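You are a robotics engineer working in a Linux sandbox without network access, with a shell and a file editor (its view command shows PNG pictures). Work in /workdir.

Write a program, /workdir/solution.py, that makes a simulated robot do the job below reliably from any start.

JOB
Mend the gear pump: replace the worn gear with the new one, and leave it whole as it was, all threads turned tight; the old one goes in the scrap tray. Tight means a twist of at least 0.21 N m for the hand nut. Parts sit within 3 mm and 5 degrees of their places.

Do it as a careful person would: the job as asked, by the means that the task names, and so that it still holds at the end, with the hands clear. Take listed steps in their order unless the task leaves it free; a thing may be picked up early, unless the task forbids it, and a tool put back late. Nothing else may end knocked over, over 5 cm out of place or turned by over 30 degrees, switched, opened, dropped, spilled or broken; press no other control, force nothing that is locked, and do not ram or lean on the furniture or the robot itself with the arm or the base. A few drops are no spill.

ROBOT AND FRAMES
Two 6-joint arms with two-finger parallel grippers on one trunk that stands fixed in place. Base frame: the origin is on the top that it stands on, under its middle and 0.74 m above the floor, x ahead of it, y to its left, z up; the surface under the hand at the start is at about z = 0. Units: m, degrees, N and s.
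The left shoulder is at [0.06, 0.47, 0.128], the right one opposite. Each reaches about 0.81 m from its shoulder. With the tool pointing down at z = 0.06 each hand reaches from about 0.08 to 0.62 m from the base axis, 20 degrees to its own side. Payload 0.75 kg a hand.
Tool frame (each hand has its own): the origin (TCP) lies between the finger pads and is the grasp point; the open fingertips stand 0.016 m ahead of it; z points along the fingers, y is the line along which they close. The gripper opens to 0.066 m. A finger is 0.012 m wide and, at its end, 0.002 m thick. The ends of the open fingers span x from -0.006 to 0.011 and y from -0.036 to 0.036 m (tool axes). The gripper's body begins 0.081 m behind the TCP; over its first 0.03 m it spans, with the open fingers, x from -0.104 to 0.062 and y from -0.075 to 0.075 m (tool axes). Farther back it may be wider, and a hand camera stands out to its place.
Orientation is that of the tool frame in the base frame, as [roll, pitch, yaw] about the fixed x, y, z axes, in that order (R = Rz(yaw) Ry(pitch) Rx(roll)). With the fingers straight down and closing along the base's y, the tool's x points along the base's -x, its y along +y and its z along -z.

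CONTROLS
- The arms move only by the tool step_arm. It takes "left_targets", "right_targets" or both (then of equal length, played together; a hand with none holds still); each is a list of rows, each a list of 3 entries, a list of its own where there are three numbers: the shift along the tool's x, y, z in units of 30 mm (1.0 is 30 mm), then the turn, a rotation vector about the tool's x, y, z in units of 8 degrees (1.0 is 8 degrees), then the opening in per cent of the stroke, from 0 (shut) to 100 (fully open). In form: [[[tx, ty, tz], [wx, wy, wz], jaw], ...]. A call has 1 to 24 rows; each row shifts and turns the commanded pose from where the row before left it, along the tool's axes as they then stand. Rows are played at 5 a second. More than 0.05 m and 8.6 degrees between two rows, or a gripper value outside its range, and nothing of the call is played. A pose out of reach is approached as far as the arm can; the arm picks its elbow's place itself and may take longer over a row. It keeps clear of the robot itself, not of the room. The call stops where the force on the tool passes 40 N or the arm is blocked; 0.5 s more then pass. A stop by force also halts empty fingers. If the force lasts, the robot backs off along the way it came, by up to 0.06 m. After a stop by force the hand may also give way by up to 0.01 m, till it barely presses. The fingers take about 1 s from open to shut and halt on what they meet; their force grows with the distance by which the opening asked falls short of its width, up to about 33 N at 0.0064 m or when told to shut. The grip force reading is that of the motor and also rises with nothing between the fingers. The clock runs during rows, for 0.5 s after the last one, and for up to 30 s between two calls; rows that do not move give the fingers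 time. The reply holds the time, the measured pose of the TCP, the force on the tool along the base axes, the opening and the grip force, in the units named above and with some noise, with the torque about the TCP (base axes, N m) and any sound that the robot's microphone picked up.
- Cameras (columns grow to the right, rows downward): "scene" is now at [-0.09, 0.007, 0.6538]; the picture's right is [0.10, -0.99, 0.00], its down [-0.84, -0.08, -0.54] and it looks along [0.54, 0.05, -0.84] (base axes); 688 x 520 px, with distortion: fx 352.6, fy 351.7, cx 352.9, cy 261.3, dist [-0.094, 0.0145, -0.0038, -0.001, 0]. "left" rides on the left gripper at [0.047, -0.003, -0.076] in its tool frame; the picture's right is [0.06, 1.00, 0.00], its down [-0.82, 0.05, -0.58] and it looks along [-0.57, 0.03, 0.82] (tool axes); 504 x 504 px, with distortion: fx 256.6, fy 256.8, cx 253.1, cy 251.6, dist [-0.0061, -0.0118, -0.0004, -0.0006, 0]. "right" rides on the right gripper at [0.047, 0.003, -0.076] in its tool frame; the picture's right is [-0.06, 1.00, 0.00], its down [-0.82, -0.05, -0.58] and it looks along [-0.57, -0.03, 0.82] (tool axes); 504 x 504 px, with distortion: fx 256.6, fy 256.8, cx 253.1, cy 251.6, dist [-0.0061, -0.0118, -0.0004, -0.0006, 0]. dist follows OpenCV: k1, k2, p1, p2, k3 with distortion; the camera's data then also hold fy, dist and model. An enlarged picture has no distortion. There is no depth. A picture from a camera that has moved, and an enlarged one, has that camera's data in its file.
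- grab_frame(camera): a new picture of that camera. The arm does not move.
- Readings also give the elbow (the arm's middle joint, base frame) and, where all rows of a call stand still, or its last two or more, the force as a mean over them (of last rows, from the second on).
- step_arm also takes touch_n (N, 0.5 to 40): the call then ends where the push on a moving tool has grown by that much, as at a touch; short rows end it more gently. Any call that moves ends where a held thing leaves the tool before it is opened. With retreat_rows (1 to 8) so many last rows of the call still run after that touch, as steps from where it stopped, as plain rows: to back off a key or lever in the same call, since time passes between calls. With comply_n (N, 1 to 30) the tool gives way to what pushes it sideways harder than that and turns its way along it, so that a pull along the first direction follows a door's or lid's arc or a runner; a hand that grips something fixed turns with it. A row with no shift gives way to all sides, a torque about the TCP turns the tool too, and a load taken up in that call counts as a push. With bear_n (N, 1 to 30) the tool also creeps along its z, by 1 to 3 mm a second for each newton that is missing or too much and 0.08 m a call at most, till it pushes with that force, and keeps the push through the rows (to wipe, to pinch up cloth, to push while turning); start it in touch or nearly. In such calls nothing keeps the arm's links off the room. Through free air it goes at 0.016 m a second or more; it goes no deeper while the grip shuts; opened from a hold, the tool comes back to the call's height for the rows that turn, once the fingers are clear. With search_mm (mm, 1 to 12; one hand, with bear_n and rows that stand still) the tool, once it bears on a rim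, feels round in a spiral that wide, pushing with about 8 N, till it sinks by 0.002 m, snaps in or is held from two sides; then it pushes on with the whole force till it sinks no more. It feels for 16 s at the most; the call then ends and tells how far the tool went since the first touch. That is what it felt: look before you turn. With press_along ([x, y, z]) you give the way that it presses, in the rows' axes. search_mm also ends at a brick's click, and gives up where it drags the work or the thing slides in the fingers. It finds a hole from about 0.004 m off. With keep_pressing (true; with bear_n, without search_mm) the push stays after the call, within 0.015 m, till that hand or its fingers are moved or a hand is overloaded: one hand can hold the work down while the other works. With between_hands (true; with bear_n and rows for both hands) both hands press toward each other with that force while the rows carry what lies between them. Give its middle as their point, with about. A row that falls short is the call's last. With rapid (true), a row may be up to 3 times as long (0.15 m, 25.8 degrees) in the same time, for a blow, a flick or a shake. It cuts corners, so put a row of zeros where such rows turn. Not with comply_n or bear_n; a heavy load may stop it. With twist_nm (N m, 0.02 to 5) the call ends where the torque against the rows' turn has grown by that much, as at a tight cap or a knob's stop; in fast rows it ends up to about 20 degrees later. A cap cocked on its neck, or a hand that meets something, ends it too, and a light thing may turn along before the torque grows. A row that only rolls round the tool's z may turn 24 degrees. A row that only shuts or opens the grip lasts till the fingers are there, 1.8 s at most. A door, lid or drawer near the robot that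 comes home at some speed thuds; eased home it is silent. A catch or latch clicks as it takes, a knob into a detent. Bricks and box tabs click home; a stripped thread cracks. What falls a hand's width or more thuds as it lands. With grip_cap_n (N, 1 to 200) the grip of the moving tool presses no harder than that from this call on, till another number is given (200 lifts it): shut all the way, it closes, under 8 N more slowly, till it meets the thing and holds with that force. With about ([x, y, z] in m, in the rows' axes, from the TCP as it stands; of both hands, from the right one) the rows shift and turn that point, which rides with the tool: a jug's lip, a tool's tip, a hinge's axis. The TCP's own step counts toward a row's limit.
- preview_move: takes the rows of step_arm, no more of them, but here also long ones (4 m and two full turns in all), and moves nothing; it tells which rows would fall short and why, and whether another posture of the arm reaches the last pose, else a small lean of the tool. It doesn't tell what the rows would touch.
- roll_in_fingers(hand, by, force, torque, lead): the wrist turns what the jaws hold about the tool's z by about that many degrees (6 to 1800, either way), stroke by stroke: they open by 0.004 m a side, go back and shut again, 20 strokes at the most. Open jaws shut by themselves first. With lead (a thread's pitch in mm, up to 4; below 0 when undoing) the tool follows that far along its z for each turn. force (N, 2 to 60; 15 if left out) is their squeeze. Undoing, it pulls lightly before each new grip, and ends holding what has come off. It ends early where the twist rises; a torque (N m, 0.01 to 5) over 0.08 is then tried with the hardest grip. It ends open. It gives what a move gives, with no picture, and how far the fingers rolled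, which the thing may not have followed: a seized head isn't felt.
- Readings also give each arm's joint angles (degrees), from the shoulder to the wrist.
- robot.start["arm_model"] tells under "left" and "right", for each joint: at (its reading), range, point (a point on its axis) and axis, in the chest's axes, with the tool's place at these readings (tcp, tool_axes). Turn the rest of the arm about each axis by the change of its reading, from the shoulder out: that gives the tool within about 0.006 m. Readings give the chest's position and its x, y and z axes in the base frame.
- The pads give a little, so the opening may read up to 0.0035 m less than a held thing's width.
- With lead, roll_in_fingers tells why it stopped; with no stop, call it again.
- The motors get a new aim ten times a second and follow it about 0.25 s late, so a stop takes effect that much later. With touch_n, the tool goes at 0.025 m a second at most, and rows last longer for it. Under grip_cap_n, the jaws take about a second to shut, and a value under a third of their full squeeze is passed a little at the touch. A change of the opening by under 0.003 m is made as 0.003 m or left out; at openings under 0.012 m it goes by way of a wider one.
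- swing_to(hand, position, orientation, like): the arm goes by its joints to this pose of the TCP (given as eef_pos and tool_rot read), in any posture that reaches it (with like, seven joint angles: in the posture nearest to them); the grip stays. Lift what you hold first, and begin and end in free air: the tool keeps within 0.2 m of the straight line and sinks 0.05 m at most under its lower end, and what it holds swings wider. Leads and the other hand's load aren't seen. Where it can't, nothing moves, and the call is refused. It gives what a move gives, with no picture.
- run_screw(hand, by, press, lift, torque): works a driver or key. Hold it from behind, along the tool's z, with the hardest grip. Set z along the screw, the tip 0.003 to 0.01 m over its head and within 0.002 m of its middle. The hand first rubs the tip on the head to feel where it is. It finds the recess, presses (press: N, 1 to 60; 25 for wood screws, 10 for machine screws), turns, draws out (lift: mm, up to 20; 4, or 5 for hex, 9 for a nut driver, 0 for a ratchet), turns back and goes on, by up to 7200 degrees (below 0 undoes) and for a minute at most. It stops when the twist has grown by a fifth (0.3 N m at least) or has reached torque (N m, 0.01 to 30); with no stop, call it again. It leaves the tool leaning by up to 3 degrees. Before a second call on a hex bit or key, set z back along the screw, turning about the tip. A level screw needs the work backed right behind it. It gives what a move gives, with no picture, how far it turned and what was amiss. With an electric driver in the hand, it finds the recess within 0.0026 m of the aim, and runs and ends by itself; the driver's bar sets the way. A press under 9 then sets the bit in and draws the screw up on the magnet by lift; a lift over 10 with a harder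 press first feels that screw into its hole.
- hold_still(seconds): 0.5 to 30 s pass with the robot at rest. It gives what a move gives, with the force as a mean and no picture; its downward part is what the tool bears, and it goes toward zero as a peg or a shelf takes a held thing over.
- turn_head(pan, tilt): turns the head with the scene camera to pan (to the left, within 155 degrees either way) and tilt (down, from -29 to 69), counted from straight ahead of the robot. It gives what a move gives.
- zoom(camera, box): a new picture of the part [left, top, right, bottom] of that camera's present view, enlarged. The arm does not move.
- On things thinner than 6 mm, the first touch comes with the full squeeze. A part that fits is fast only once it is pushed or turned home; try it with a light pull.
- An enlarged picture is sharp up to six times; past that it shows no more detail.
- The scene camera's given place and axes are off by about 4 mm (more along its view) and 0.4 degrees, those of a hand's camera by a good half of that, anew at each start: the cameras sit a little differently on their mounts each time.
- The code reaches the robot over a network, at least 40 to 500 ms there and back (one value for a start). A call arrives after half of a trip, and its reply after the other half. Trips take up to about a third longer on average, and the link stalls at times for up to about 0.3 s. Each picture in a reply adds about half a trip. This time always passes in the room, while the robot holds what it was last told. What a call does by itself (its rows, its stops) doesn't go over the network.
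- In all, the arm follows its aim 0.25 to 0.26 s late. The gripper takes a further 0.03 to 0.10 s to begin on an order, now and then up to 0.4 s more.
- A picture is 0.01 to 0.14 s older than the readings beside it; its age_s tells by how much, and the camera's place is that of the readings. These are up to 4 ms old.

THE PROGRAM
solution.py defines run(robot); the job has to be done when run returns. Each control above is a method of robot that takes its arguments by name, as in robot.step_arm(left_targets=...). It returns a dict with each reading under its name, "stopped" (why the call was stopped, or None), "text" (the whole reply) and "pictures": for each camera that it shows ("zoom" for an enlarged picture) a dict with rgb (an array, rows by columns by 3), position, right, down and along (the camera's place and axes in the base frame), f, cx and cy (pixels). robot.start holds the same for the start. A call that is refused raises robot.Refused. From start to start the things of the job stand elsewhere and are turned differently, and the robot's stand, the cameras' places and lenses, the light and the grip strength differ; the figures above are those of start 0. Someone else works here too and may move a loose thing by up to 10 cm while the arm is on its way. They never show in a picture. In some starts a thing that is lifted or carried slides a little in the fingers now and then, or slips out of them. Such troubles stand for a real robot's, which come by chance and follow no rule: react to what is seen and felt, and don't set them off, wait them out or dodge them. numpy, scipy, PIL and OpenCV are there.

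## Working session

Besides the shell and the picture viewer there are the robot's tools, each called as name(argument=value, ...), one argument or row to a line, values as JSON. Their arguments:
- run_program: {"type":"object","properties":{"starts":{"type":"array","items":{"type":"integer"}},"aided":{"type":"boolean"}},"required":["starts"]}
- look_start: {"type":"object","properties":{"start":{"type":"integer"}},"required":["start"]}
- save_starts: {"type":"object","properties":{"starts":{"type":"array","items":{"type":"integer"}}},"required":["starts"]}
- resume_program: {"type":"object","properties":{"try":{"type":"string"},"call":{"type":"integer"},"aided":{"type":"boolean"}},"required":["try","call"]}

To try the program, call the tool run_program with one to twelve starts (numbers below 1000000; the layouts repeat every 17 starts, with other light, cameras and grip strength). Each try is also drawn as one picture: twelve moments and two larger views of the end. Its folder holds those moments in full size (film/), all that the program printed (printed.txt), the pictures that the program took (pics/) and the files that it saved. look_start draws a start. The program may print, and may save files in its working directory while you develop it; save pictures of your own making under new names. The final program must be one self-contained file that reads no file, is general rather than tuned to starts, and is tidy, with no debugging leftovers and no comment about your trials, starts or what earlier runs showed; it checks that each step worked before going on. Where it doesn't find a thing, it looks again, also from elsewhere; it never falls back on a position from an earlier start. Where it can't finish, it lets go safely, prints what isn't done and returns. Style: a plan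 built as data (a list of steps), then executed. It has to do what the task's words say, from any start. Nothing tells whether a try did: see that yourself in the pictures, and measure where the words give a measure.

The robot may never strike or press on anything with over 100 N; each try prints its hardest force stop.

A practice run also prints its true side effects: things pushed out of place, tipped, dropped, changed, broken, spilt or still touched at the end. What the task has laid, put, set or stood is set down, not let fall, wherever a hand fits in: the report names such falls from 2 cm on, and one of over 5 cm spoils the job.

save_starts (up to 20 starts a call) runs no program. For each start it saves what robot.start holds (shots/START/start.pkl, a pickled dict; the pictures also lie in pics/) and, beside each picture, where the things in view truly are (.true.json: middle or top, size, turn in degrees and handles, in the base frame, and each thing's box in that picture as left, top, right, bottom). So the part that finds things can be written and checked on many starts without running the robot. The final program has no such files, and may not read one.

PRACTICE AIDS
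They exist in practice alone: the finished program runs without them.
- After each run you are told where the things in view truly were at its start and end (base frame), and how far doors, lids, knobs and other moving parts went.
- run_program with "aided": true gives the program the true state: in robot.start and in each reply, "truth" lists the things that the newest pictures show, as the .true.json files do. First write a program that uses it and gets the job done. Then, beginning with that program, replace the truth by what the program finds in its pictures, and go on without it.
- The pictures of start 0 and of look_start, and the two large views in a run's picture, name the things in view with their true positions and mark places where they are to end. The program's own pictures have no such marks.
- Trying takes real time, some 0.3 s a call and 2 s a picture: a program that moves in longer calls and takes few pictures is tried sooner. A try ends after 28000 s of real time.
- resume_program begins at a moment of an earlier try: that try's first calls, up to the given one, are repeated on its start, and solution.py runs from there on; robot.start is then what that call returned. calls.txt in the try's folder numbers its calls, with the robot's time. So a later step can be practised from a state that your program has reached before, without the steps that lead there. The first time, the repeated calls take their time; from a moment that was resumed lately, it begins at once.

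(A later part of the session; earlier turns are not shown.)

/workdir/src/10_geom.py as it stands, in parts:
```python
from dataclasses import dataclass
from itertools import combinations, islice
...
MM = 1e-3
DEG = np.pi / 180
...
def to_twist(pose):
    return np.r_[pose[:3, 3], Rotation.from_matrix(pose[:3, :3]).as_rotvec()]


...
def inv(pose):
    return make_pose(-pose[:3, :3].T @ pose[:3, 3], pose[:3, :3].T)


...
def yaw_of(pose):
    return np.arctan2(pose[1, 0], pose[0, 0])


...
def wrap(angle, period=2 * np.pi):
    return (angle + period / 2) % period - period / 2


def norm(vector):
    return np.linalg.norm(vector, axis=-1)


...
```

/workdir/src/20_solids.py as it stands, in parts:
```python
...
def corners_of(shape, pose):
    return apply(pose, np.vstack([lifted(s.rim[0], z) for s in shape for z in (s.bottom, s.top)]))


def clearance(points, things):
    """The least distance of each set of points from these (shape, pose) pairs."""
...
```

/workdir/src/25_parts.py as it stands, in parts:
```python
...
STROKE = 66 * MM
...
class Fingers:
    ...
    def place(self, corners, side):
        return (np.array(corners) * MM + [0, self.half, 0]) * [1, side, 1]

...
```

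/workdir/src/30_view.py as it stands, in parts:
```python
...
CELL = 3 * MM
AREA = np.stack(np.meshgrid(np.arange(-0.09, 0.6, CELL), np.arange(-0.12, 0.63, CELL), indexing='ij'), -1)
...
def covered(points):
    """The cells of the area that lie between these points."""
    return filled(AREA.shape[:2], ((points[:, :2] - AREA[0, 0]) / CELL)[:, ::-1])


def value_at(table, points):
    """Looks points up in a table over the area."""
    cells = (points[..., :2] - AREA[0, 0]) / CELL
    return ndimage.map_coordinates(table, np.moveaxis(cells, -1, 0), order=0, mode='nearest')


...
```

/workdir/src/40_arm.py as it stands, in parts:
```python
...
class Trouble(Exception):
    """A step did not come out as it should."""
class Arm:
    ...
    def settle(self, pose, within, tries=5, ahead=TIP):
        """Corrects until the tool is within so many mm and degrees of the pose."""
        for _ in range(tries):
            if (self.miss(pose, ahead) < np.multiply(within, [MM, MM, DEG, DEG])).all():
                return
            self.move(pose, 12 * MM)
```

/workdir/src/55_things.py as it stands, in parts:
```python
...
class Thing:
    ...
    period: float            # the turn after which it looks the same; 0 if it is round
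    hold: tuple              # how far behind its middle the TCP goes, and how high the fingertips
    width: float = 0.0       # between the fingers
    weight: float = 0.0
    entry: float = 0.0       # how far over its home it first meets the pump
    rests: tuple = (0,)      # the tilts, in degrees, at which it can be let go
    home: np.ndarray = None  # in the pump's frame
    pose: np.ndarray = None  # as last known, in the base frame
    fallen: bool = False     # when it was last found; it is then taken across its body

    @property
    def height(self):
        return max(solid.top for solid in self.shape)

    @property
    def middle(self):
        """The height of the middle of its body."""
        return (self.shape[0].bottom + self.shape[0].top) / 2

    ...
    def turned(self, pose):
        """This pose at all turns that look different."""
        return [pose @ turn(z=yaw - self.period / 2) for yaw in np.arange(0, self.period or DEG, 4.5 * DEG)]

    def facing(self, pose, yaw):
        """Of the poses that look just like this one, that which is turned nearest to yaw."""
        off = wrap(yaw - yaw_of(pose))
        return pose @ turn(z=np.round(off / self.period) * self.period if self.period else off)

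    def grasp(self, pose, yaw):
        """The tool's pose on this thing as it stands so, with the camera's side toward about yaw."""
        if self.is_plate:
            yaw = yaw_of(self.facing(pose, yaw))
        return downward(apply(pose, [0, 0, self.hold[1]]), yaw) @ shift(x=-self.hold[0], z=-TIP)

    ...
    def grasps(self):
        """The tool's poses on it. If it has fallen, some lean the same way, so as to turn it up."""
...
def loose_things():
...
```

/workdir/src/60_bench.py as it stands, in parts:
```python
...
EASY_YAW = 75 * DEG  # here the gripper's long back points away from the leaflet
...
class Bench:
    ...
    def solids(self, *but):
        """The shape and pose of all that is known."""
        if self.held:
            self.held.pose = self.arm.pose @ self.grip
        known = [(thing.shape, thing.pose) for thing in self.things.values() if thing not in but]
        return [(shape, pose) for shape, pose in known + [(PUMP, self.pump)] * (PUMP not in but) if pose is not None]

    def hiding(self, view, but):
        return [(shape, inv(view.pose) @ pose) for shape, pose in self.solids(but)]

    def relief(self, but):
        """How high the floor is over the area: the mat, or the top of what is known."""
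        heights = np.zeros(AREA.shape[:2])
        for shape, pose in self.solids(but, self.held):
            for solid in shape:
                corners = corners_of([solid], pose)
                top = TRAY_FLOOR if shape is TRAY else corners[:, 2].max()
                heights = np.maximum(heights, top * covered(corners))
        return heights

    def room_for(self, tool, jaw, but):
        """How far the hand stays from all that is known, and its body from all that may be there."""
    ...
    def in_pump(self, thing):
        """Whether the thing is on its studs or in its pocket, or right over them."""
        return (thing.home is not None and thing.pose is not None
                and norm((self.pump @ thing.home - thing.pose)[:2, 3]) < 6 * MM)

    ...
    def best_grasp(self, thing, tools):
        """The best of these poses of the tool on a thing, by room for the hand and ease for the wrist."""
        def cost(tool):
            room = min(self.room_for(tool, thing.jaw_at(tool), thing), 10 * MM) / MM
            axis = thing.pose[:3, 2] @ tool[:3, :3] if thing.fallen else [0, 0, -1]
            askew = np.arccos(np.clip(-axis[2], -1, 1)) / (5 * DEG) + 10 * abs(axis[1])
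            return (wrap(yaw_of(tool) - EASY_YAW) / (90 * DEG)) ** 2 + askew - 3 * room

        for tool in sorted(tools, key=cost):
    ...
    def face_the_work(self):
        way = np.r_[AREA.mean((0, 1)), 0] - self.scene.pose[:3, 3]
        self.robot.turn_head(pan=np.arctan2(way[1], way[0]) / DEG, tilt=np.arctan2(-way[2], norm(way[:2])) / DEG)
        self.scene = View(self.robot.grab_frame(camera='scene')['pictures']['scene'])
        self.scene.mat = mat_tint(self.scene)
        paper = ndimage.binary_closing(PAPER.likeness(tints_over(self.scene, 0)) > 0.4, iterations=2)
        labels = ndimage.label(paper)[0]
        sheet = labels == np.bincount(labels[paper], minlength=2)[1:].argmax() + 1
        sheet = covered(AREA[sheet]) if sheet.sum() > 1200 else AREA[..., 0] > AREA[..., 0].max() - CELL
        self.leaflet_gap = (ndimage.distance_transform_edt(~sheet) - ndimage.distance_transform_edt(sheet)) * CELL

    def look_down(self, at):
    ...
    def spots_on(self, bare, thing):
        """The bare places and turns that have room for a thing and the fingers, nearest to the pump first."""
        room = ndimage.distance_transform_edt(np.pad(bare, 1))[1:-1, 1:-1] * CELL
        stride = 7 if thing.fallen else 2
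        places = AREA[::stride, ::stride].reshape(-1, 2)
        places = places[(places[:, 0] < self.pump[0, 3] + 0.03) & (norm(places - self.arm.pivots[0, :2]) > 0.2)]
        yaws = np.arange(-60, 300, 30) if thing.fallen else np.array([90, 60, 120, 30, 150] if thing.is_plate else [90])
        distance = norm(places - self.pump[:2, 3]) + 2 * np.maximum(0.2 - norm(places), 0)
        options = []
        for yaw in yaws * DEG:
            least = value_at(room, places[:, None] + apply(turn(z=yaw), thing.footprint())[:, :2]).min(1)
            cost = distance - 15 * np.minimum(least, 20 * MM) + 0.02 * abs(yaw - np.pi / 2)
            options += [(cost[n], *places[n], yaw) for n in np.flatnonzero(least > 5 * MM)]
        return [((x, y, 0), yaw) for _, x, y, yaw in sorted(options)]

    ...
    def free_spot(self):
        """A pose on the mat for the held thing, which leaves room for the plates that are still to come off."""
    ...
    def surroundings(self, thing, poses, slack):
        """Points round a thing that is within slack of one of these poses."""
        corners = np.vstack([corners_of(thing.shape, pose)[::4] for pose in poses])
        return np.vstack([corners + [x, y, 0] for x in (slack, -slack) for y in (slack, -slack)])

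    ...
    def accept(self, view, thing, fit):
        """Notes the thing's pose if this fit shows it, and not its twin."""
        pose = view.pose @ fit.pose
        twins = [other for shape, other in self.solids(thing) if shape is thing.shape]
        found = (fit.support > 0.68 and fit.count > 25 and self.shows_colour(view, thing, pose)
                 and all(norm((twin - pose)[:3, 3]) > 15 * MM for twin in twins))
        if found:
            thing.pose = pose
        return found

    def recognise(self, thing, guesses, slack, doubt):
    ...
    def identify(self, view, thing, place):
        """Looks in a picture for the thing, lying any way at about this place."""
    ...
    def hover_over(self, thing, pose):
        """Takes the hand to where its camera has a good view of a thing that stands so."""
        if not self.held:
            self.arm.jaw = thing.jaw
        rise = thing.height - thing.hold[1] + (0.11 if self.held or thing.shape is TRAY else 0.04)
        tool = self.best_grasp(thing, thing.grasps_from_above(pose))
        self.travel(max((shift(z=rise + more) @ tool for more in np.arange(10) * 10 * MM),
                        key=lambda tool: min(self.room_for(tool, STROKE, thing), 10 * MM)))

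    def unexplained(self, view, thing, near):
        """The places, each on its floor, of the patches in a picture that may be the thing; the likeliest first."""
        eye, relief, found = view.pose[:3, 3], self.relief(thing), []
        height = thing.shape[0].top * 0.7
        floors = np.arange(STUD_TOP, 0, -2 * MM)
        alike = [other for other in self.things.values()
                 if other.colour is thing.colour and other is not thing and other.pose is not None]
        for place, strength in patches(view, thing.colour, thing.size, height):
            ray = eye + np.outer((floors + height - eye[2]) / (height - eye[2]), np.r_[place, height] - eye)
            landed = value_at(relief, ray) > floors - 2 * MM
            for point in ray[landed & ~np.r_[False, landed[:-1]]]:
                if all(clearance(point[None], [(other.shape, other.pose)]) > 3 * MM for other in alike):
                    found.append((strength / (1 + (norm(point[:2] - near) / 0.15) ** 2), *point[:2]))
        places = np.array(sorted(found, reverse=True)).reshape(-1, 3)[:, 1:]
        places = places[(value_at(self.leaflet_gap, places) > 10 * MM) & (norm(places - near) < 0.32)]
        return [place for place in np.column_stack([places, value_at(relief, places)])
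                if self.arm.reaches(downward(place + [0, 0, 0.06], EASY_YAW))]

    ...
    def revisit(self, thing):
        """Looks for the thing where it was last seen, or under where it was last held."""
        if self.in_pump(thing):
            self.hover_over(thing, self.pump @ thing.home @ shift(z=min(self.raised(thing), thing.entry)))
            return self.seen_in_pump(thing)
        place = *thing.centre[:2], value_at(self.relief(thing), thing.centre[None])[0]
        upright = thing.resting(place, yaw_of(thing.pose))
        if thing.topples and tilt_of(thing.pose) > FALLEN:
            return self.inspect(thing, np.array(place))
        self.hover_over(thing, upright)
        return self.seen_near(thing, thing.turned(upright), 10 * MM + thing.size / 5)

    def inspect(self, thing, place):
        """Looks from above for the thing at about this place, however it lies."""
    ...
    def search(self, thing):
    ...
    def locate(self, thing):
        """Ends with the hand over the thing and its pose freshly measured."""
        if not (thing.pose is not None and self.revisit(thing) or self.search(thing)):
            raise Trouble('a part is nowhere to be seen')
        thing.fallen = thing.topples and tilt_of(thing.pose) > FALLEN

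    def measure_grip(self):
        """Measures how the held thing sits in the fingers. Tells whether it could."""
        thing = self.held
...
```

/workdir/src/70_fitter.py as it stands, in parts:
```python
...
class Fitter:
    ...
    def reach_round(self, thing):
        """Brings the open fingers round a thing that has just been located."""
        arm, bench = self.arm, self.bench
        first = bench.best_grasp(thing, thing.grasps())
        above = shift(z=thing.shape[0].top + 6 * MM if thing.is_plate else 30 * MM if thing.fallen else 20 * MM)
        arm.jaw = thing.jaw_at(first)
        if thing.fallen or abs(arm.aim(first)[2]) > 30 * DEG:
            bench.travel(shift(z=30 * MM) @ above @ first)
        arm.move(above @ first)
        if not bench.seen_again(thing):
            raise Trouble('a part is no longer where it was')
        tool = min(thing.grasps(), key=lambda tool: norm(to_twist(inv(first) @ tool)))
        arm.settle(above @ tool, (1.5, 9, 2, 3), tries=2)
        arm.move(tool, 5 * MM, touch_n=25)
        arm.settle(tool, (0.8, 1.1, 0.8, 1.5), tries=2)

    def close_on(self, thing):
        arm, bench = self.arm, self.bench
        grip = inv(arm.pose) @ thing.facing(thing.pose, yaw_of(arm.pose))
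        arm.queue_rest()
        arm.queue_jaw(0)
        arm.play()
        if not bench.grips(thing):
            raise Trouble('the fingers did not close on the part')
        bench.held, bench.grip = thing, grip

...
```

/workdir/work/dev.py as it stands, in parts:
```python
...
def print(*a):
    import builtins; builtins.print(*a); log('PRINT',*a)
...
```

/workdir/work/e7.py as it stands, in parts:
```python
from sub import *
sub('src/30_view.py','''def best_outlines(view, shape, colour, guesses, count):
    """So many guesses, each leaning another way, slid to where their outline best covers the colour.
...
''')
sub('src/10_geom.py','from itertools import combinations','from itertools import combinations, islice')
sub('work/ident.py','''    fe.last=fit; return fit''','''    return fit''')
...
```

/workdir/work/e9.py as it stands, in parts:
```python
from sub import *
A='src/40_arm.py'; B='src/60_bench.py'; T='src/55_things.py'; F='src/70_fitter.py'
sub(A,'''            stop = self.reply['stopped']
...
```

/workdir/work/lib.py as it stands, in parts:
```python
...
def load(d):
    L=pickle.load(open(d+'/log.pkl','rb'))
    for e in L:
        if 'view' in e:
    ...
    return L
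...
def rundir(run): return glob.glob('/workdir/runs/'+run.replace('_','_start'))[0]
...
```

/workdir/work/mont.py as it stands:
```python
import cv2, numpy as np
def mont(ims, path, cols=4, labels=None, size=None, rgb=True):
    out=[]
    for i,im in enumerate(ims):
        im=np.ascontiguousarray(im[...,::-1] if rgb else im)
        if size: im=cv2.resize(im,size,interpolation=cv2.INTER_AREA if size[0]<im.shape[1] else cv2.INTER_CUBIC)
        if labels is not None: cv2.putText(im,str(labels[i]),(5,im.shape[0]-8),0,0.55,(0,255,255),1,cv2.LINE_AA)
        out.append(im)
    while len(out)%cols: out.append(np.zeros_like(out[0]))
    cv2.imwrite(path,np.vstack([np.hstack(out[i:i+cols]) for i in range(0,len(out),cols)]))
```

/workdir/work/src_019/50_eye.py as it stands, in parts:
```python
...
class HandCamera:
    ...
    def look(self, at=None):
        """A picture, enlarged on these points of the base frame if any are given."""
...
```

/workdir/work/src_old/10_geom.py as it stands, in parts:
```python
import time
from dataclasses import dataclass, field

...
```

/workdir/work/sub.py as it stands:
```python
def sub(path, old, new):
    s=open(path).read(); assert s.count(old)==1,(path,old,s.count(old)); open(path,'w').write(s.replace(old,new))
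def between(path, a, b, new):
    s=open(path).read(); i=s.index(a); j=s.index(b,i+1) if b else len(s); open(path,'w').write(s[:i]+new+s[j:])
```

View /workdir/start0/pics/000_scene.png

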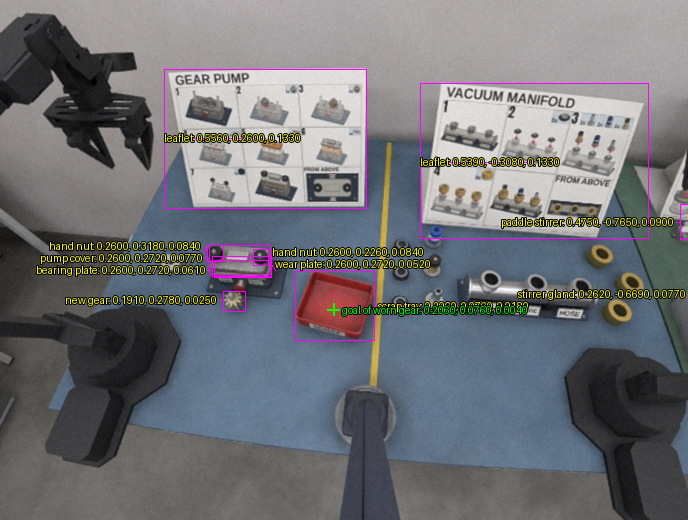

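```bash
cd /workdir && cat work/lib.py; cat work/fake.py; ls runs/020_start0; cat runs/020_start0/printed.txt; ls shots/0 shots/0/pics; python3 - <<'E'
import json,glob
for s in range(17):
    t=json.load(open(glob.glob(f'shots/{s}/pics/*scene*.true.json')[0]))
    t=t if isinstance(t,list) else t.get('things',t)
    print(s,[(x['name'],x.get('centre',x.get('top'))[:2],x['yaw']) for x in t if x['name'] in('pump cover','new gear','scrap tray')])
E
```

```text
import glob, sys, pickle
sys.path.insert(0,'/workdir/work')
for f in sorted(glob.glob('/workdir/src/[1-8]*.py')):
    exec(compile(open(f).read(), f, 'exec'))
from mont import mont
np.set_printoptions(precision=2, suppress=True, linewidth=170)
def tw(T):
    t=to_twist(T); return np.r_[t[:3]/MM,t[3:]/DEG]
def draw(view, items, scale=2, others=(), raw=None, gamma=1.0):
    im=view.rgb if raw is None else raw
    im=cv2.resize(((im/255.)**gamma*255).astype(np.uint8),None,fx=scale,fy=scale,interpolation=cv2.INTER_CUBIC)
    for k,(shape,pose) in enumerate(items):
        p,t=visible_edges(shape,pose,others)
        px=view.project(apply(pose,p)); px=px[view.shows(px)]
        for u in (px+0.5)*scale-0.5:
            cv2.circle(im,tuple(np.rint(u*16).astype(int)),16,[(0,255,0),(255,0,255),(255,255,0),(0,255,255),(255,80,0)][k%5],-1,cv2.LINE_AA,4)
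    return im
def read_pose(r,h='left'):
    return make_pose(r[h+'_eef_pos'],Rotation.from_euler('xyz',r[h+'_tool_rot'],degrees=True).as_matrix())
def load(d):
    L=pickle.load(open(d+'/log.pkl','rb'))
    for e in L:
        if 'view' in e:
            v=View.__new__(View); v.__dict__.update(e['view']); v.rgb=v.rgb.astype(np.float32); e['view']=v
    return L
def last(k=-1): return sorted(glob.glob('/workdir/runs/*'))[k]
import json
_F={};_J={}
def rundir(run): return glob.glob('/workdir/runs/'+run.replace('_','_start'))[0]
def fit_rec(run,n):
    """(view, record) of a logged fit"""
    d=rundir(run)
    if d not in _F: _F[d]={f['n']:f for f in pickle.load(open(d+'/fits.pkl','rb'))}
    f=_F[d][n]; v=View.__new__(View); v.__dict__.update(f['view'])
    if d not in _J: _J[d]=[(p,json.load(open(p))) for p in sorted(glob.glob(d+'/pics/*.json')) if 'true' not in p]
    g=[min(_J[d],key=lambda e:abs(e[1]['cx']-v.centre[0])+abs(e[1]['cy']-v.centre[1])+abs(e[1].get('f',e[1].get('fx'))-v.focal[0])+20*norm(np.array(e[1]['position'])-v.pose[:3,3])+.002*abs(int(e[0].split('/')[-1].split('_')[0])-f['call']*1.17))[0][:-5]+'.png']
    v.raw=cv2.imread(g[0])[...,::-1].astype(np.float32); v.rgb=cv2.GaussianBlur(v.raw,(0,0),.7); v.blocked=cv2.imdecode(f['blocked'],0)
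    return v,f
def others_of(f): return [(globals()[k],p) for k,p in f['others'] if k]
def show_pose(T,P=np.eye(4)):
    T=inv(P)@T; return '%s yaw %.1f tilt %.1f %s'%(T[:3,3]/MM,yaw_of(T)/DEG,tilt_of(T)/DEG,T[:3,2])
from lib import *
class Fake:
    Refused=KeyError
    def __init__(s,n): s.start=pickle.load(open('/workdir/shots/%d/start.pkl'%n,'rb'))
    def swing_to(s,**k): return s.start
def bench_for(n):
    r=Fake(n); f=Fitter(r); b=f.bench
    b.bare=np.ones(AREA.shape[:2],bool); b.leaflet_gap=np.ones(AREA.shape[:2]); return f,b
bare.png
calls.log
calls.txt
ckpt_01.pkl
film
film.png
fit_0001.jpg
fit_0002.jpg
fit_0003.jpg
fit_0004.jpg
fit_0005.jpg
fit_0006.jpg
fit_0007.jpg
fit_0008.jpg
fit_0009.jpg
fit_0010.jpg
fit_0011.jpg
fit_0012.jpg
fit_0013.jpg
fit_0014.jpg
fit_0015.jpg
fit_0016.jpg
fit_0017.jpg
fit_0018.jpg
fit_0019.jpg
fit_0020.jpg
fits.pkl
over.png
pics
printed.txt
solution.py
step 0 find the pump ok call 11 t 14.3 real 45
   checkpoint 1 at call 12
tray (array([216.13,  74.96,  13.51]), np.float64(79.79371094037035), np.float64(1.3958872200898849))
new gear (array([196.23, 275.59,  27.54]), np.float64(-143.72657251269956), np.float64(0.08791191499763208))
  true new gear [0.191, 0.278, 0.025] -36.0
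  true scrap tray [0.206, 0.076, 0.004] -100.0
  true scrap tray [0.206, 0.076, 0.018] -100.0
left nut [105.63  27.95   0.  ] yaw -0.1 tilt [0. 0.] 0.5s
right nut [-110.43  -25.79    0.  ] yaw -0.1 tilt [0. 0.] 0.5s
cover [-38.23 142.12   0.  ] yaw -0.1 tilt [0. 0.] 0.1s
bearing plate [ -2.13 232.08   0.  ] yaw -0.1 tilt [0. 0.] 0.1s
wear plate [-140.15  208.24    0.  ] yaw 59.9 tilt [0. 0.] 0.2s
[ WARN:0@51.046] global loadsave.cpp:1063 imwrite_ Unsupported depth image for selected encoder is fallbacked to CV_8U.
shots/0:
pics
start.pkl

shots/0/pics:
000_left.json
000_left.png
000_left.true.json
000_right.json
000_right.png
000_right.true.json
000_scene.json
000_scene.png
000_scene.true.json
0 [('new gear', [0.191, 0.278], -36.0), ('pump cover', [0.26, 0.272], -90.0), ('scrap tray', [0.206, 0.076], -100.0), ('scrap tray', [0.206, 0.076], -100.0)]
1 [('new gear', [0.371, 0.276], -87.0), ('pump cover', [0.26, 0.272], -90.0), ('scrap tray', [0.163, 0.066], -101.0), ('scrap tray', [0.163, 0.066], -101.0)]
2 [('new gear', [0.375, 0.333], 86.0), ('pump cover', [0.26, 0.222], -90.0), ('scrap tray', [0.232, 0.017], -76.0)]
3 [('new gear', [0.355, 0.317], 89.0), ('pump cover', [0.26, 0.272], -90.0), ('scrap tray', [0.357, 0.085], -101.0)]
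4 [('new gear', [0.326, 0.478], 168.0), ('pump cover', [0.26, 0.322], -90.0), ('scrap tray', [0.222, 0.119], -58.0)]
5 [('new gear', [0.323, 0.23], 57.0), ('pump cover', [0.26, 0.272], -90.0), ('scrap tray', [0.239, 0.055], -83.0), ('scrap tray', [0.239, 0.055], -83.0)]
6 [('new gear', [0.346, 0.195], -98.0), ('pump cover', [0.26, 0.272], -90.0), ('scrap tray', [0.217, 0.099], -107.0)]
7 [('new gear', [0.187, 0.378], -165.0), ('pump cover', [0.26, 0.272], -90.0), ('scrap tray', [0.155, 0.102], -121.0), ('scrap tray', [0.155, 0.102], -121.0)]
8 [('new gear', [0.369, 0.367], -126.0), ('pump cover', [0.26, 0.272], -90.0), ('scrap tray', [0.174, 0.094], -63.0), ('scrap tray', [0.174, 0.094], -63.0)]
9 [('new gear', [0.303, 0.414], 166.0), ('pump cover', [0.26, 0.272], -90.0), ('scrap tray', [0.214, 0.071], -124.0), ('scrap tray', [0.214, 0.071], -124.0)]
10 [('new gear', [0.207, 0.463], 67.0), ('pump cover', [0.26, 0.272], -90.0), ('scrap tray', [0.178, 0.065], -76.0)]
11 [('new gear', [0.352, 0.363], -134.0), ('pump cover', [0.26, 0.272], -90.0), ('scrap tray', [0.235, 0.084], -59.0)]
12 [('new gear', [0.122, 0.2], -38.0), ('pump cover', [0.21, 0.222], -90.0), ('scrap tray', [0.202, 0.021], -104.0)]
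13 [('new gear', [0.095, 0.33], -78.0), ('pump cover', [0.21, 0.222], -90.0), ('scrap tray', [0.154, 0.021], -78.0)]
14 [('new gear', [0.377, 0.204], 109.0), ('pump cover', [0.26, 0.272], -90.0), ('scrap tray', [0.161, 0.097], -102.0)]
15 [('new gear', [0.221, 0.405], 63.0), ('pump cover', [0.26, 0.272], -90.0), ('scrap tray', [0.329, 0.097], -96.0), ('scrap tray', [0.329, 0.097], -96.0)]
16 [('new gear', [0.113, 0.351], -113.0), ('pump cover', [0.26, 0.272], -90.0), ('scrap tray', [0.303, 0.109], 173.0), ('scrap tray', [0.303, 0.109], 173.0)]
```

```bash
cd /workdir && work/py - <<'E'
from lib import *
ims=[cv2.resize(cv2.imread(f'runs/020_start{s}/bare.png')[...,::-1],None,fx=1.5,fy=1.5,interpolation=0) for s in range(12)]
mont(ims,'work/a.png',4,[str(s) for s in range(12)],380)
E
cat work/mont.py
```

```text
import cv2, numpy as np
def mont(ims, path, cols=4, labels=None, size=None, rgb=True):
    out=[]
    for i,im in enumerate(ims):
        im=np.ascontiguousarray(im[...,::-1] if rgb else im)
        if size: im=cv2.resize(im,size,interpolation=cv2.INTER_AREA if size[0]<im.shape[1] else cv2.INTER_CUBIC)
        if labels is not None: cv2.putText(im,str(labels[i]),(5,im.shape[0]-8),0,0.55,(0,255,255),1,cv2.LINE_AA)
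        out.append(im)
    while len(out)%cols: out.append(np.zeros_like(out[0]))
    cv2.imwrite(path,np.vstack([np.hstack(out[i:i+cols]) for i in range(0,len(out),cols)]))Traceback (most recent call last):
  File "<stdin>", line 3, in <module>
  File "/workdir/work/mont.py", line 6, in mont
    if size: im=cv2.resize(im,size,interpolation=cv2.INTER_AREA if size[0]<im.shape[1] else cv2.INTER_CUBIC)
                                                                   ~~~~^^^
TypeError: 'int' object is not subscriptable
```

View /workdir/work/a.png

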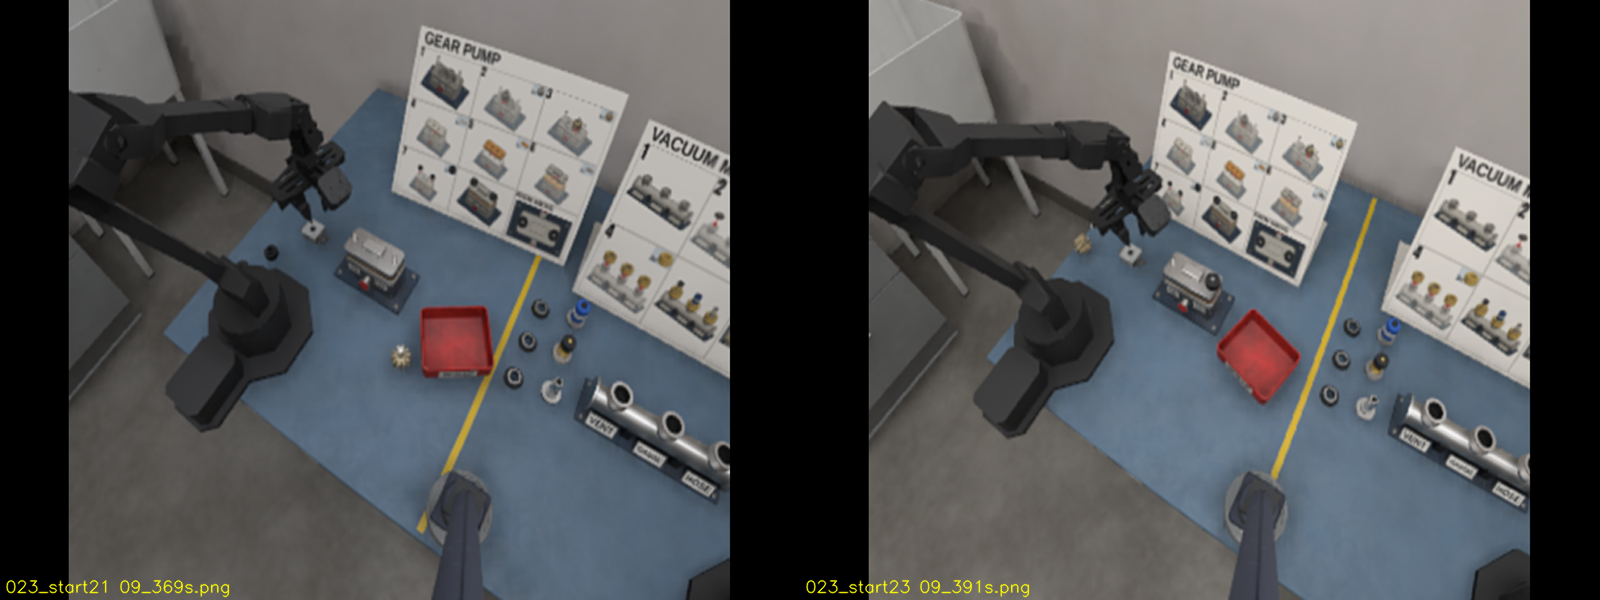

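```bash
cd /workdir && work/py - <<'E'
from lib import *
ims=[cv2.imread(f'runs/020_start{s}/bare.png')[...,::-1] for s in range(12)]
mont(ims,'work/a.png',4,[str(s) for s in range(12)],(375,345))
E
```

```text
(no output)
```

View /workdir/work/a.png

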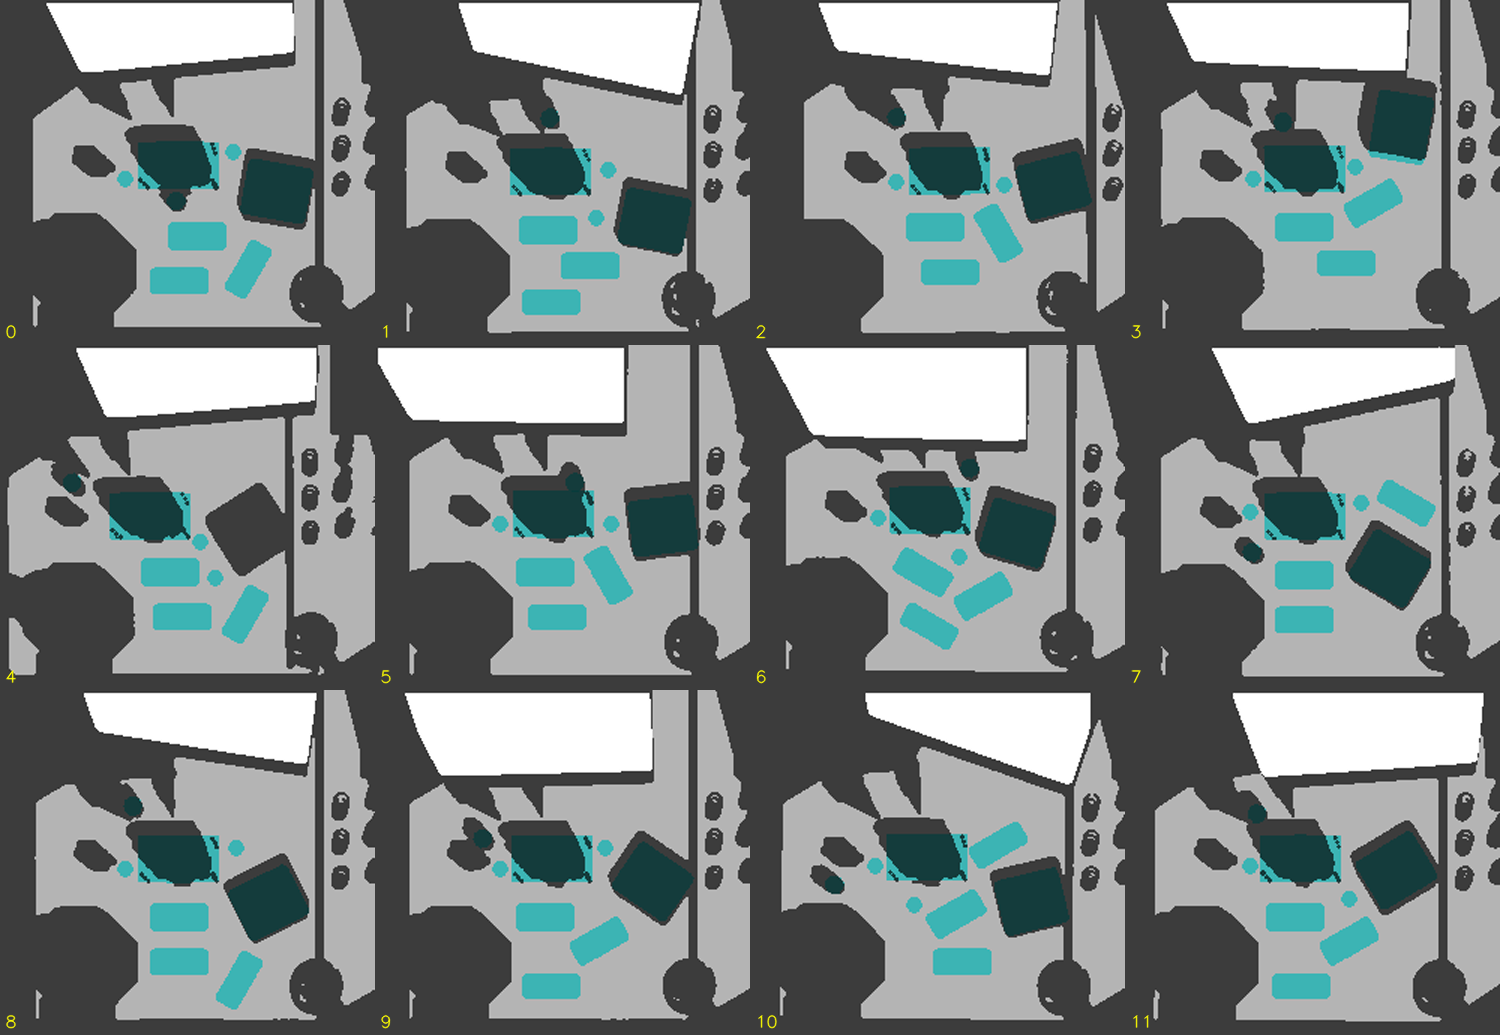

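```bash
cd /workdir && cat > work/state.py <<'E'
from lib import *
class Fake:
    Refused=KeyError
    def preview_move(s,**k): return {'text':'every row is in reach'}
def state(run,n):
    s=pickle.load(open(rundir(run)+'/ckpt_%02d.pkl'%n,'rb'))
    def new(cls,d): o=cls.__new__(cls); o.__dict__.update(d); return o
    view=lambda d:new(View,dict(d,blocked=np.zeros(d['blocked'],np.uint8)))
    robot=Fake(); arm=new(Arm,dict(s['arm'],robot=robot))
    b=new(Bench,dict(s['bench'],robot=robot,arm=arm,things=loose_things(),scene=view(s['scene']),eye=new(HandCamera,dict(s['eye'],robot=robot,arm=arm,lens=view(s['lens'])))))
    for k,v in s['things'].items(): b.things[k].home,b.things[k].pose=v[:2]
    b.held=b.things.get(s['held'])
    return new(Fitter,dict(arm=arm,bench=b)),b
E
cat > work/t40.py <<'E'
from state import *
import time
ims=[]
for s in range(12):
    f,b=state(f'020_{s}',1); T=b.things
    raw=cv2.imread(rundir(f'020_{s}')+'/bare.png')[::-1,::-1]
    b.bare=raw[...,0]==180; b.overview=lambda:None
    im=np.dstack([b.bare*120+60]*3).astype(np.uint8); im[b.leaflet_gap<0]=(255,255,255)
    for n in ('left nut','right nut','cover','bearing plate','wear plate'):
        th=T[n]; b.held=th; b.grip=inv(th.grasp(np.eye(4),0)); t0=time.process_time()
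        try: spot=b.free_spot()
        except Trouble as e: print(s,n,e); b.held=None; continue
        b.held=None; th.pose=spot
    for k,(sh,p) in enumerate(b.solids()): im[covered(corners_of(sh,p))]//=np.array([3,1,1],np.uint8)
    ims.append(im[::-1,::-1])
mont(ims,'work/a.png',4,[str(s) for s in range(12)],(375,345))
E
work/py - <<'E'
from sub import *
p='src/60_bench.py'
sub(p,"""        distance = norm(places - self.pump[:2, 3]) + 2 * np.maximum(0.2 - norm(places), 0)
""","""        inland = np.minimum(value_at(depth_in(covered(AREA[self.bare])), places), norm(places) - 0.06)
        distance = norm(places - self.pump[:2, 3]) + 3 * np.maximum(0.15 - inland, 0)
""")
sub(p,"""        room = ndimage.distance_transform_edt(np.pad(bare, 1))[1:-1, 1:-1] * CELL
""","""        room = depth_in(bare)
""")
sub(p,"""        self.leaflet_gap = (ndimage.distance_transform_edt(~sheet) - ndimage.distance_transform_edt(sheet)) * CELL
""","""        self.leaflet_gap = ndimage.distance_transform_edt(~sheet) * CELL - depth_in(sheet)
""")
sub('src/30_view.py',"""def value_at(table, points):""","""def depth_in(cells):
    \"\"\"How far each cell of the area lies inside these.\"\"\"
    return ndimage.distance_transform_edt(np.pad(cells, 1))[1:-1, 1:-1] * CELL


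def value_at(table, points):""")
E
work/py work/t40.py
```

```text
(no output)
```

View /workdir/work/a.png

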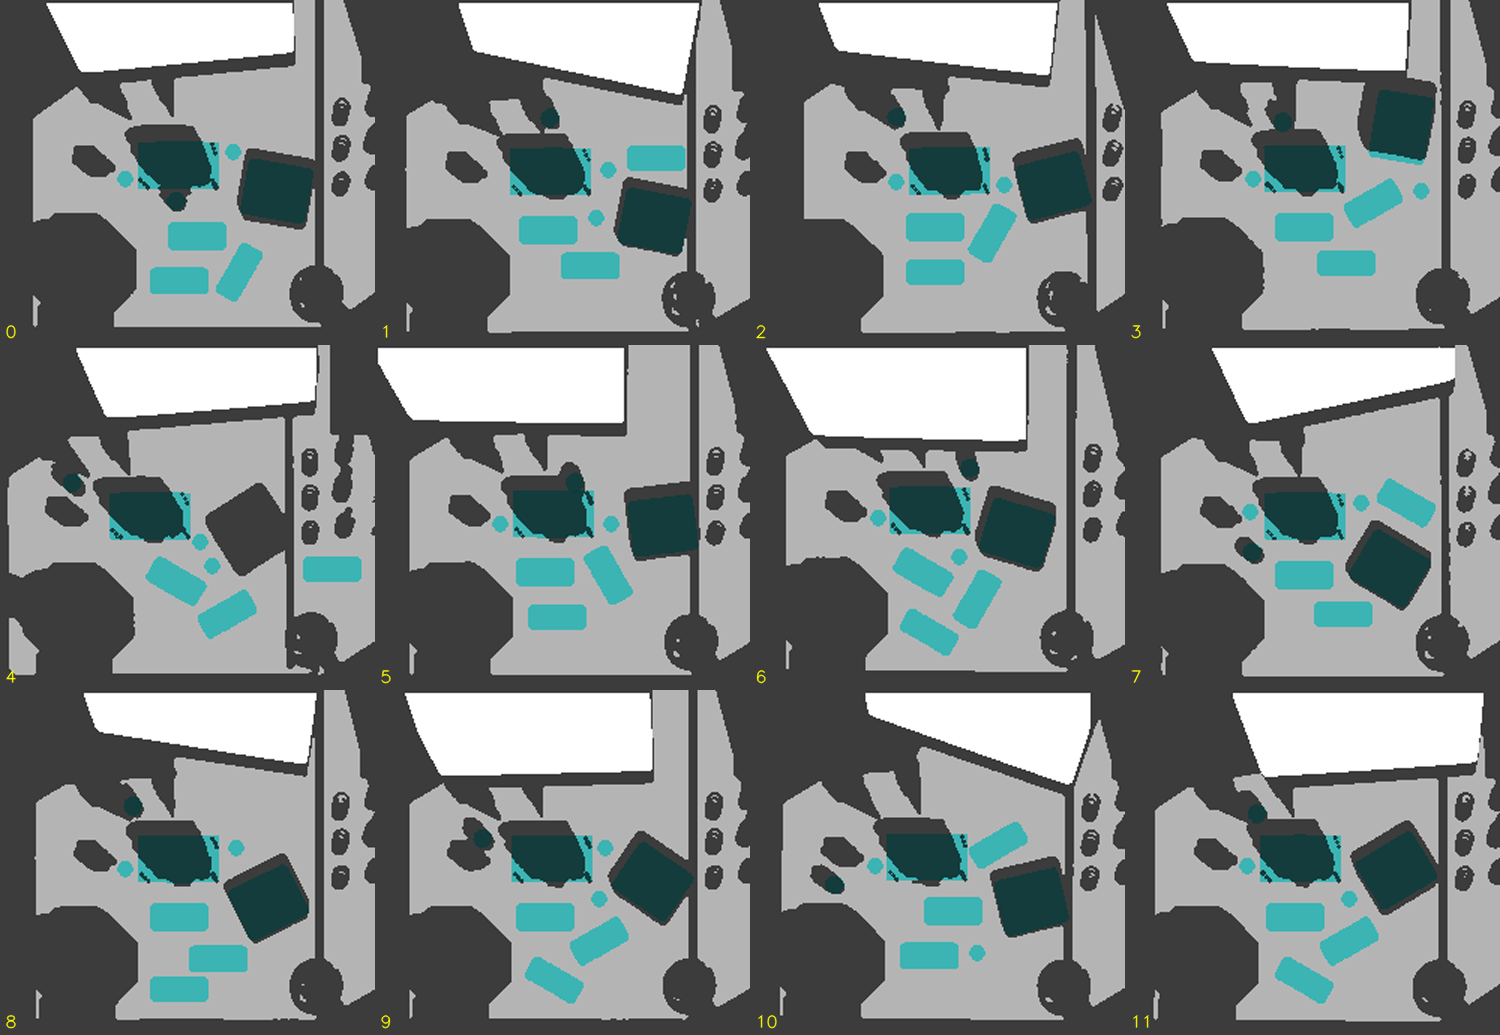

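```bash
cd /workdir && work/py - <<'E'
from sub import *
p='src/60_bench.py'
sub(p,"""        places = places[(places[:, 0] < self.pump[0, 3] + 0.03) & (norm(places - self.arm.pivots[0, :2]) > 0.2)]
""","""        places = places[(places[:, 0] < self.pump[0, 3] + 0.03) & (places[:, 1] > 0.05)
                        & (norm(places - self.arm.pivots[0, :2]) > 0.2)]
""")
sub(p,"""        \"\"\"How high the floor is over the area: the mat, or the top of what is known.\"\"\"
        heights = np.zeros(AREA.shape[:2])
        for shape, pose in self.solids(but, self.held):
""","""        \"\"\"How high the floor is over the area: the mat, or the top of what a thing can lie on.\"\"\"
        heights = np.zeros(AREA.shape[:2])
        for shape, pose in self.solids(but, self.held, *(thing for thing in self.things.values() if thing.topples)):
""")
sub(p,"""            return (wrap(yaw_of(tool) - EASY_YAW) / (90 * DEG)) ** 2 + askew - 3 * room
""","""            failures = sum((np.abs(to_twist(inv(tool) @ other)) < 3 * [0.03] + 3 * [35 * DEG]).all()
                           for other in thing.shunned)
            return (wrap(yaw_of(tool) - EASY_YAW) / (90 * DEG)) ** 2 + askew + 12 * failures - 3 * room
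""")
sub(p,"""        \"\"\"Takes the hand to where its camera has a good view of a thing that stands so.\"\"\"
""","""        \"\"\"Takes the hand to where its camera has a good view of a thing that stands so. Gives the grasp below.\"\"\"
""")
sub(p,"""                        key=lambda tool: min(self.room_for(tool, STROKE, thing), 10 * MM)))
""","""                        key=lambda tool: min(self.room_for(tool, STROKE, thing), 10 * MM)))
        return tool
""")
sub(p,"""        self.hover_over(thing, upright)
        view = self.eye.look(self.surroundings(thing, thing.turned(upright), 25 * MM))
        return any(self.identify(view, thing, spot) for spot in self.unexplained(view, thing, place[:2])[:2] + [place])
""","""        tool = self.hover_over(thing, upright)
        view = self.eye.look(self.surroundings(thing, thing.turned(upright), 25 * MM))
        found = any(self.identify(view, thing, spot) for spot in self.unexplained(view, thing, place[:2])[:2] + [place])
        thing.shunned += [] if found else [tool]
        return found
""")
sub(p,"""        if not (thing.pose is not None and self.revisit(thing) or self.search(thing)):
            raise Trouble('a part is nowhere to be seen')
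""","""        if not (thing.pose is not None and self.revisit(thing) or self.search(thing)):
            for twin in self.things.values():
                if twin.colour is thing.colour and twin.shape is thing.shape and not self.in_pump(twin):
                    twin.pose = None
            raise Trouble('a part is nowhere to be seen')
""")
p='src/55_things.py'
sub(p,"""    fallen: bool = False     # when it was last found; it is then taken across its body
""","""    fallen: bool = False     # when it was last found; it is then taken across its body
    shunned: list = field(default_factory=list)  # the tool's poses from which it could not be seen or reached
""")
sub('src/10_geom.py',"from dataclasses import dataclass","from dataclasses import dataclass, field")
p='src/70_fitter.py'
sub(p,"""        first = bench.best_grasp(thing, thing.grasps())
""","""        first = bench.best_grasp(thing, thing.grasps())
        thing.shunned.append(first)
""")
sub(p,"""        arm.settle(tool, (0.8, 1.1, 0.8, 1.5), tries=2)
""","""        arm.settle(tool, (0.8, 1.1, 0.8, 1.5), tries=2)
        thing.shunned.clear()
""")
sub(p,"""        grip = inv(arm.pose) @ thing.facing(thing.pose, yaw_of(arm.pose))
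""","""        grip = inv(arm.pose) @ (thing.pose if thing.is_plate else thing.facing(thing.pose, yaw_of(arm.pose)))
""")
E
grep -n "turned" src/*.py; work/py work/t40.py; ./mk j2; cat work/log.sh work/brief.sh
```

```text
src/40_arm.py:221:        """How far a point ahead of the TCP is from where this pose has it: sideways, up, tilted, turned."""
src/55_things.py:74:    def turned(self, pose):
src/55_things.py:79:        """Of the poses that look just like this one, that which is turned nearest to yaw."""
src/60_bench.py:276:            fits.append(find_shape(view, thing.shape, thing.turned(guess), 4 * MM, spread(6, 6, 6, 8), others,
src/60_bench.py:299:                guesses = [pose for guess in guesses for pose in thing.turned(guess)]
src/60_bench.py:344:                view = self.look_down(self.surroundings(thing, thing.turned(thing.resting(place)), 20 * MM))
src/60_bench.py:358:        return self.seen_near(thing, thing.turned(upright), 10 * MM + thing.size / 5)
src/60_bench.py:369:        view = self.eye.look(self.surroundings(thing, thing.turned(upright), 25 * MM))
src/60_bench.py:404:            tries[0] = (thing.turned(tool @ self.grip), 5 * MM, spread(4, 4, 4, 5))
src/70_fitter.py:224:        """The thing's pose in the pump that is turned nearest to yaw; a gear's meshes with the drive gear."""
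1860 solution.py
#!/bin/bash
# log.sh RUN_START from to : compact log between steps
d=$(ls -d /workdir/runs/${1/_/_start}* | head -1)
awk -v a=$2 -v b=${3:-99} '/^===== /{on=($2>=a&&$2<=b)} on' $d/calls.log | grep -v "zoom {" | sed 's/step_arm //; s/  */ /g; s/\[ /[/g; s/ \]/]/g' | awk '/^ t /{printf "%s",$0; next} {printf "\n%s",$0}' | sed 's/stopped in row/row/; s/; the commanded.*//' | cut -c1-260; echo
#!/bin/bash
# brief.sh RUN FROMCALL TOCALL [width]: the log without the fits, by call numbers
work/log.sh $1 0 99 | awk -v a=$2 -v b=$3 '/^[0-9]+ /{c=$1} c>=a&&c<=b' | grep -v '^ fit' | sed -E 's/ M \[[^]]*\]//; s/ \([0-9]+\)//; s/swing_to \{.*\} /swing /; s/ grip [-0-9.]+//' | cut -c1-${4:-200}
```

```bash
cd /workdir && work/py - <<'E'
from sub import *
p='src/60_bench.py'
sub(p,"""            for twin in self.things.values():
                if twin.colour is thing.colour and twin.shape is thing.shape and not self.in_pump(twin):
                    twin.pose = None
""","""            for twin in self.alike(thing):
                twin.pose = twin.pose if self.in_pump(twin) else None
""")
sub(p,"""        alike = [other for other in self.things.values()
                 if other.colour is thing.colour and other is not thing and other.pose is not None]
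""","""        alike = [(other.shape, other.pose) for other in self.alike(thing)]
""")
sub(p,"""                if all(clearance(point[None], [(other.shape, other.pose)]) > 3 * MM for other in alike):
""","""                if clearance(point[None], alike) > 3 * MM:
""")
sub(p,"""    def hiding(self, view, but):""","""    def alike(self, thing):
        \"\"\"The other known things of its colour.\"\"\"
        return [other for other in self.things.values()
                if other.colour is thing.colour and other is not thing and other.pose is not None]

    def hiding(self, view, but):""")
sub(p,"""        if found:
            thing.pose = pose
        return found
""","""        if found:
            thing.pose = thing.facing(pose, yaw_of(thing.pose)) if thing.is_plate and thing.pose is not None else pose
        return found
""")
E
grep -n "STEEL" src/*.py; ./mk j2
```

```text
src/30_view.py:185:STEEL = Colour(0.33, -0.01, -0.1, 1.2, 0.11)
src/30_view.py:251:             for likeness in (own, np.maximum(own, STEEL.likeness(tints)))]
src/55_things.py:128:            'cover': plate(COVER, STEEL, 53.8, 4.3, 0.066),
src/55_things.py:131:            'drive gear': gear(STEEL), 'worn gear': gear(BROWN), 'new gear': gear(BRASS),
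1863 solution.py
```

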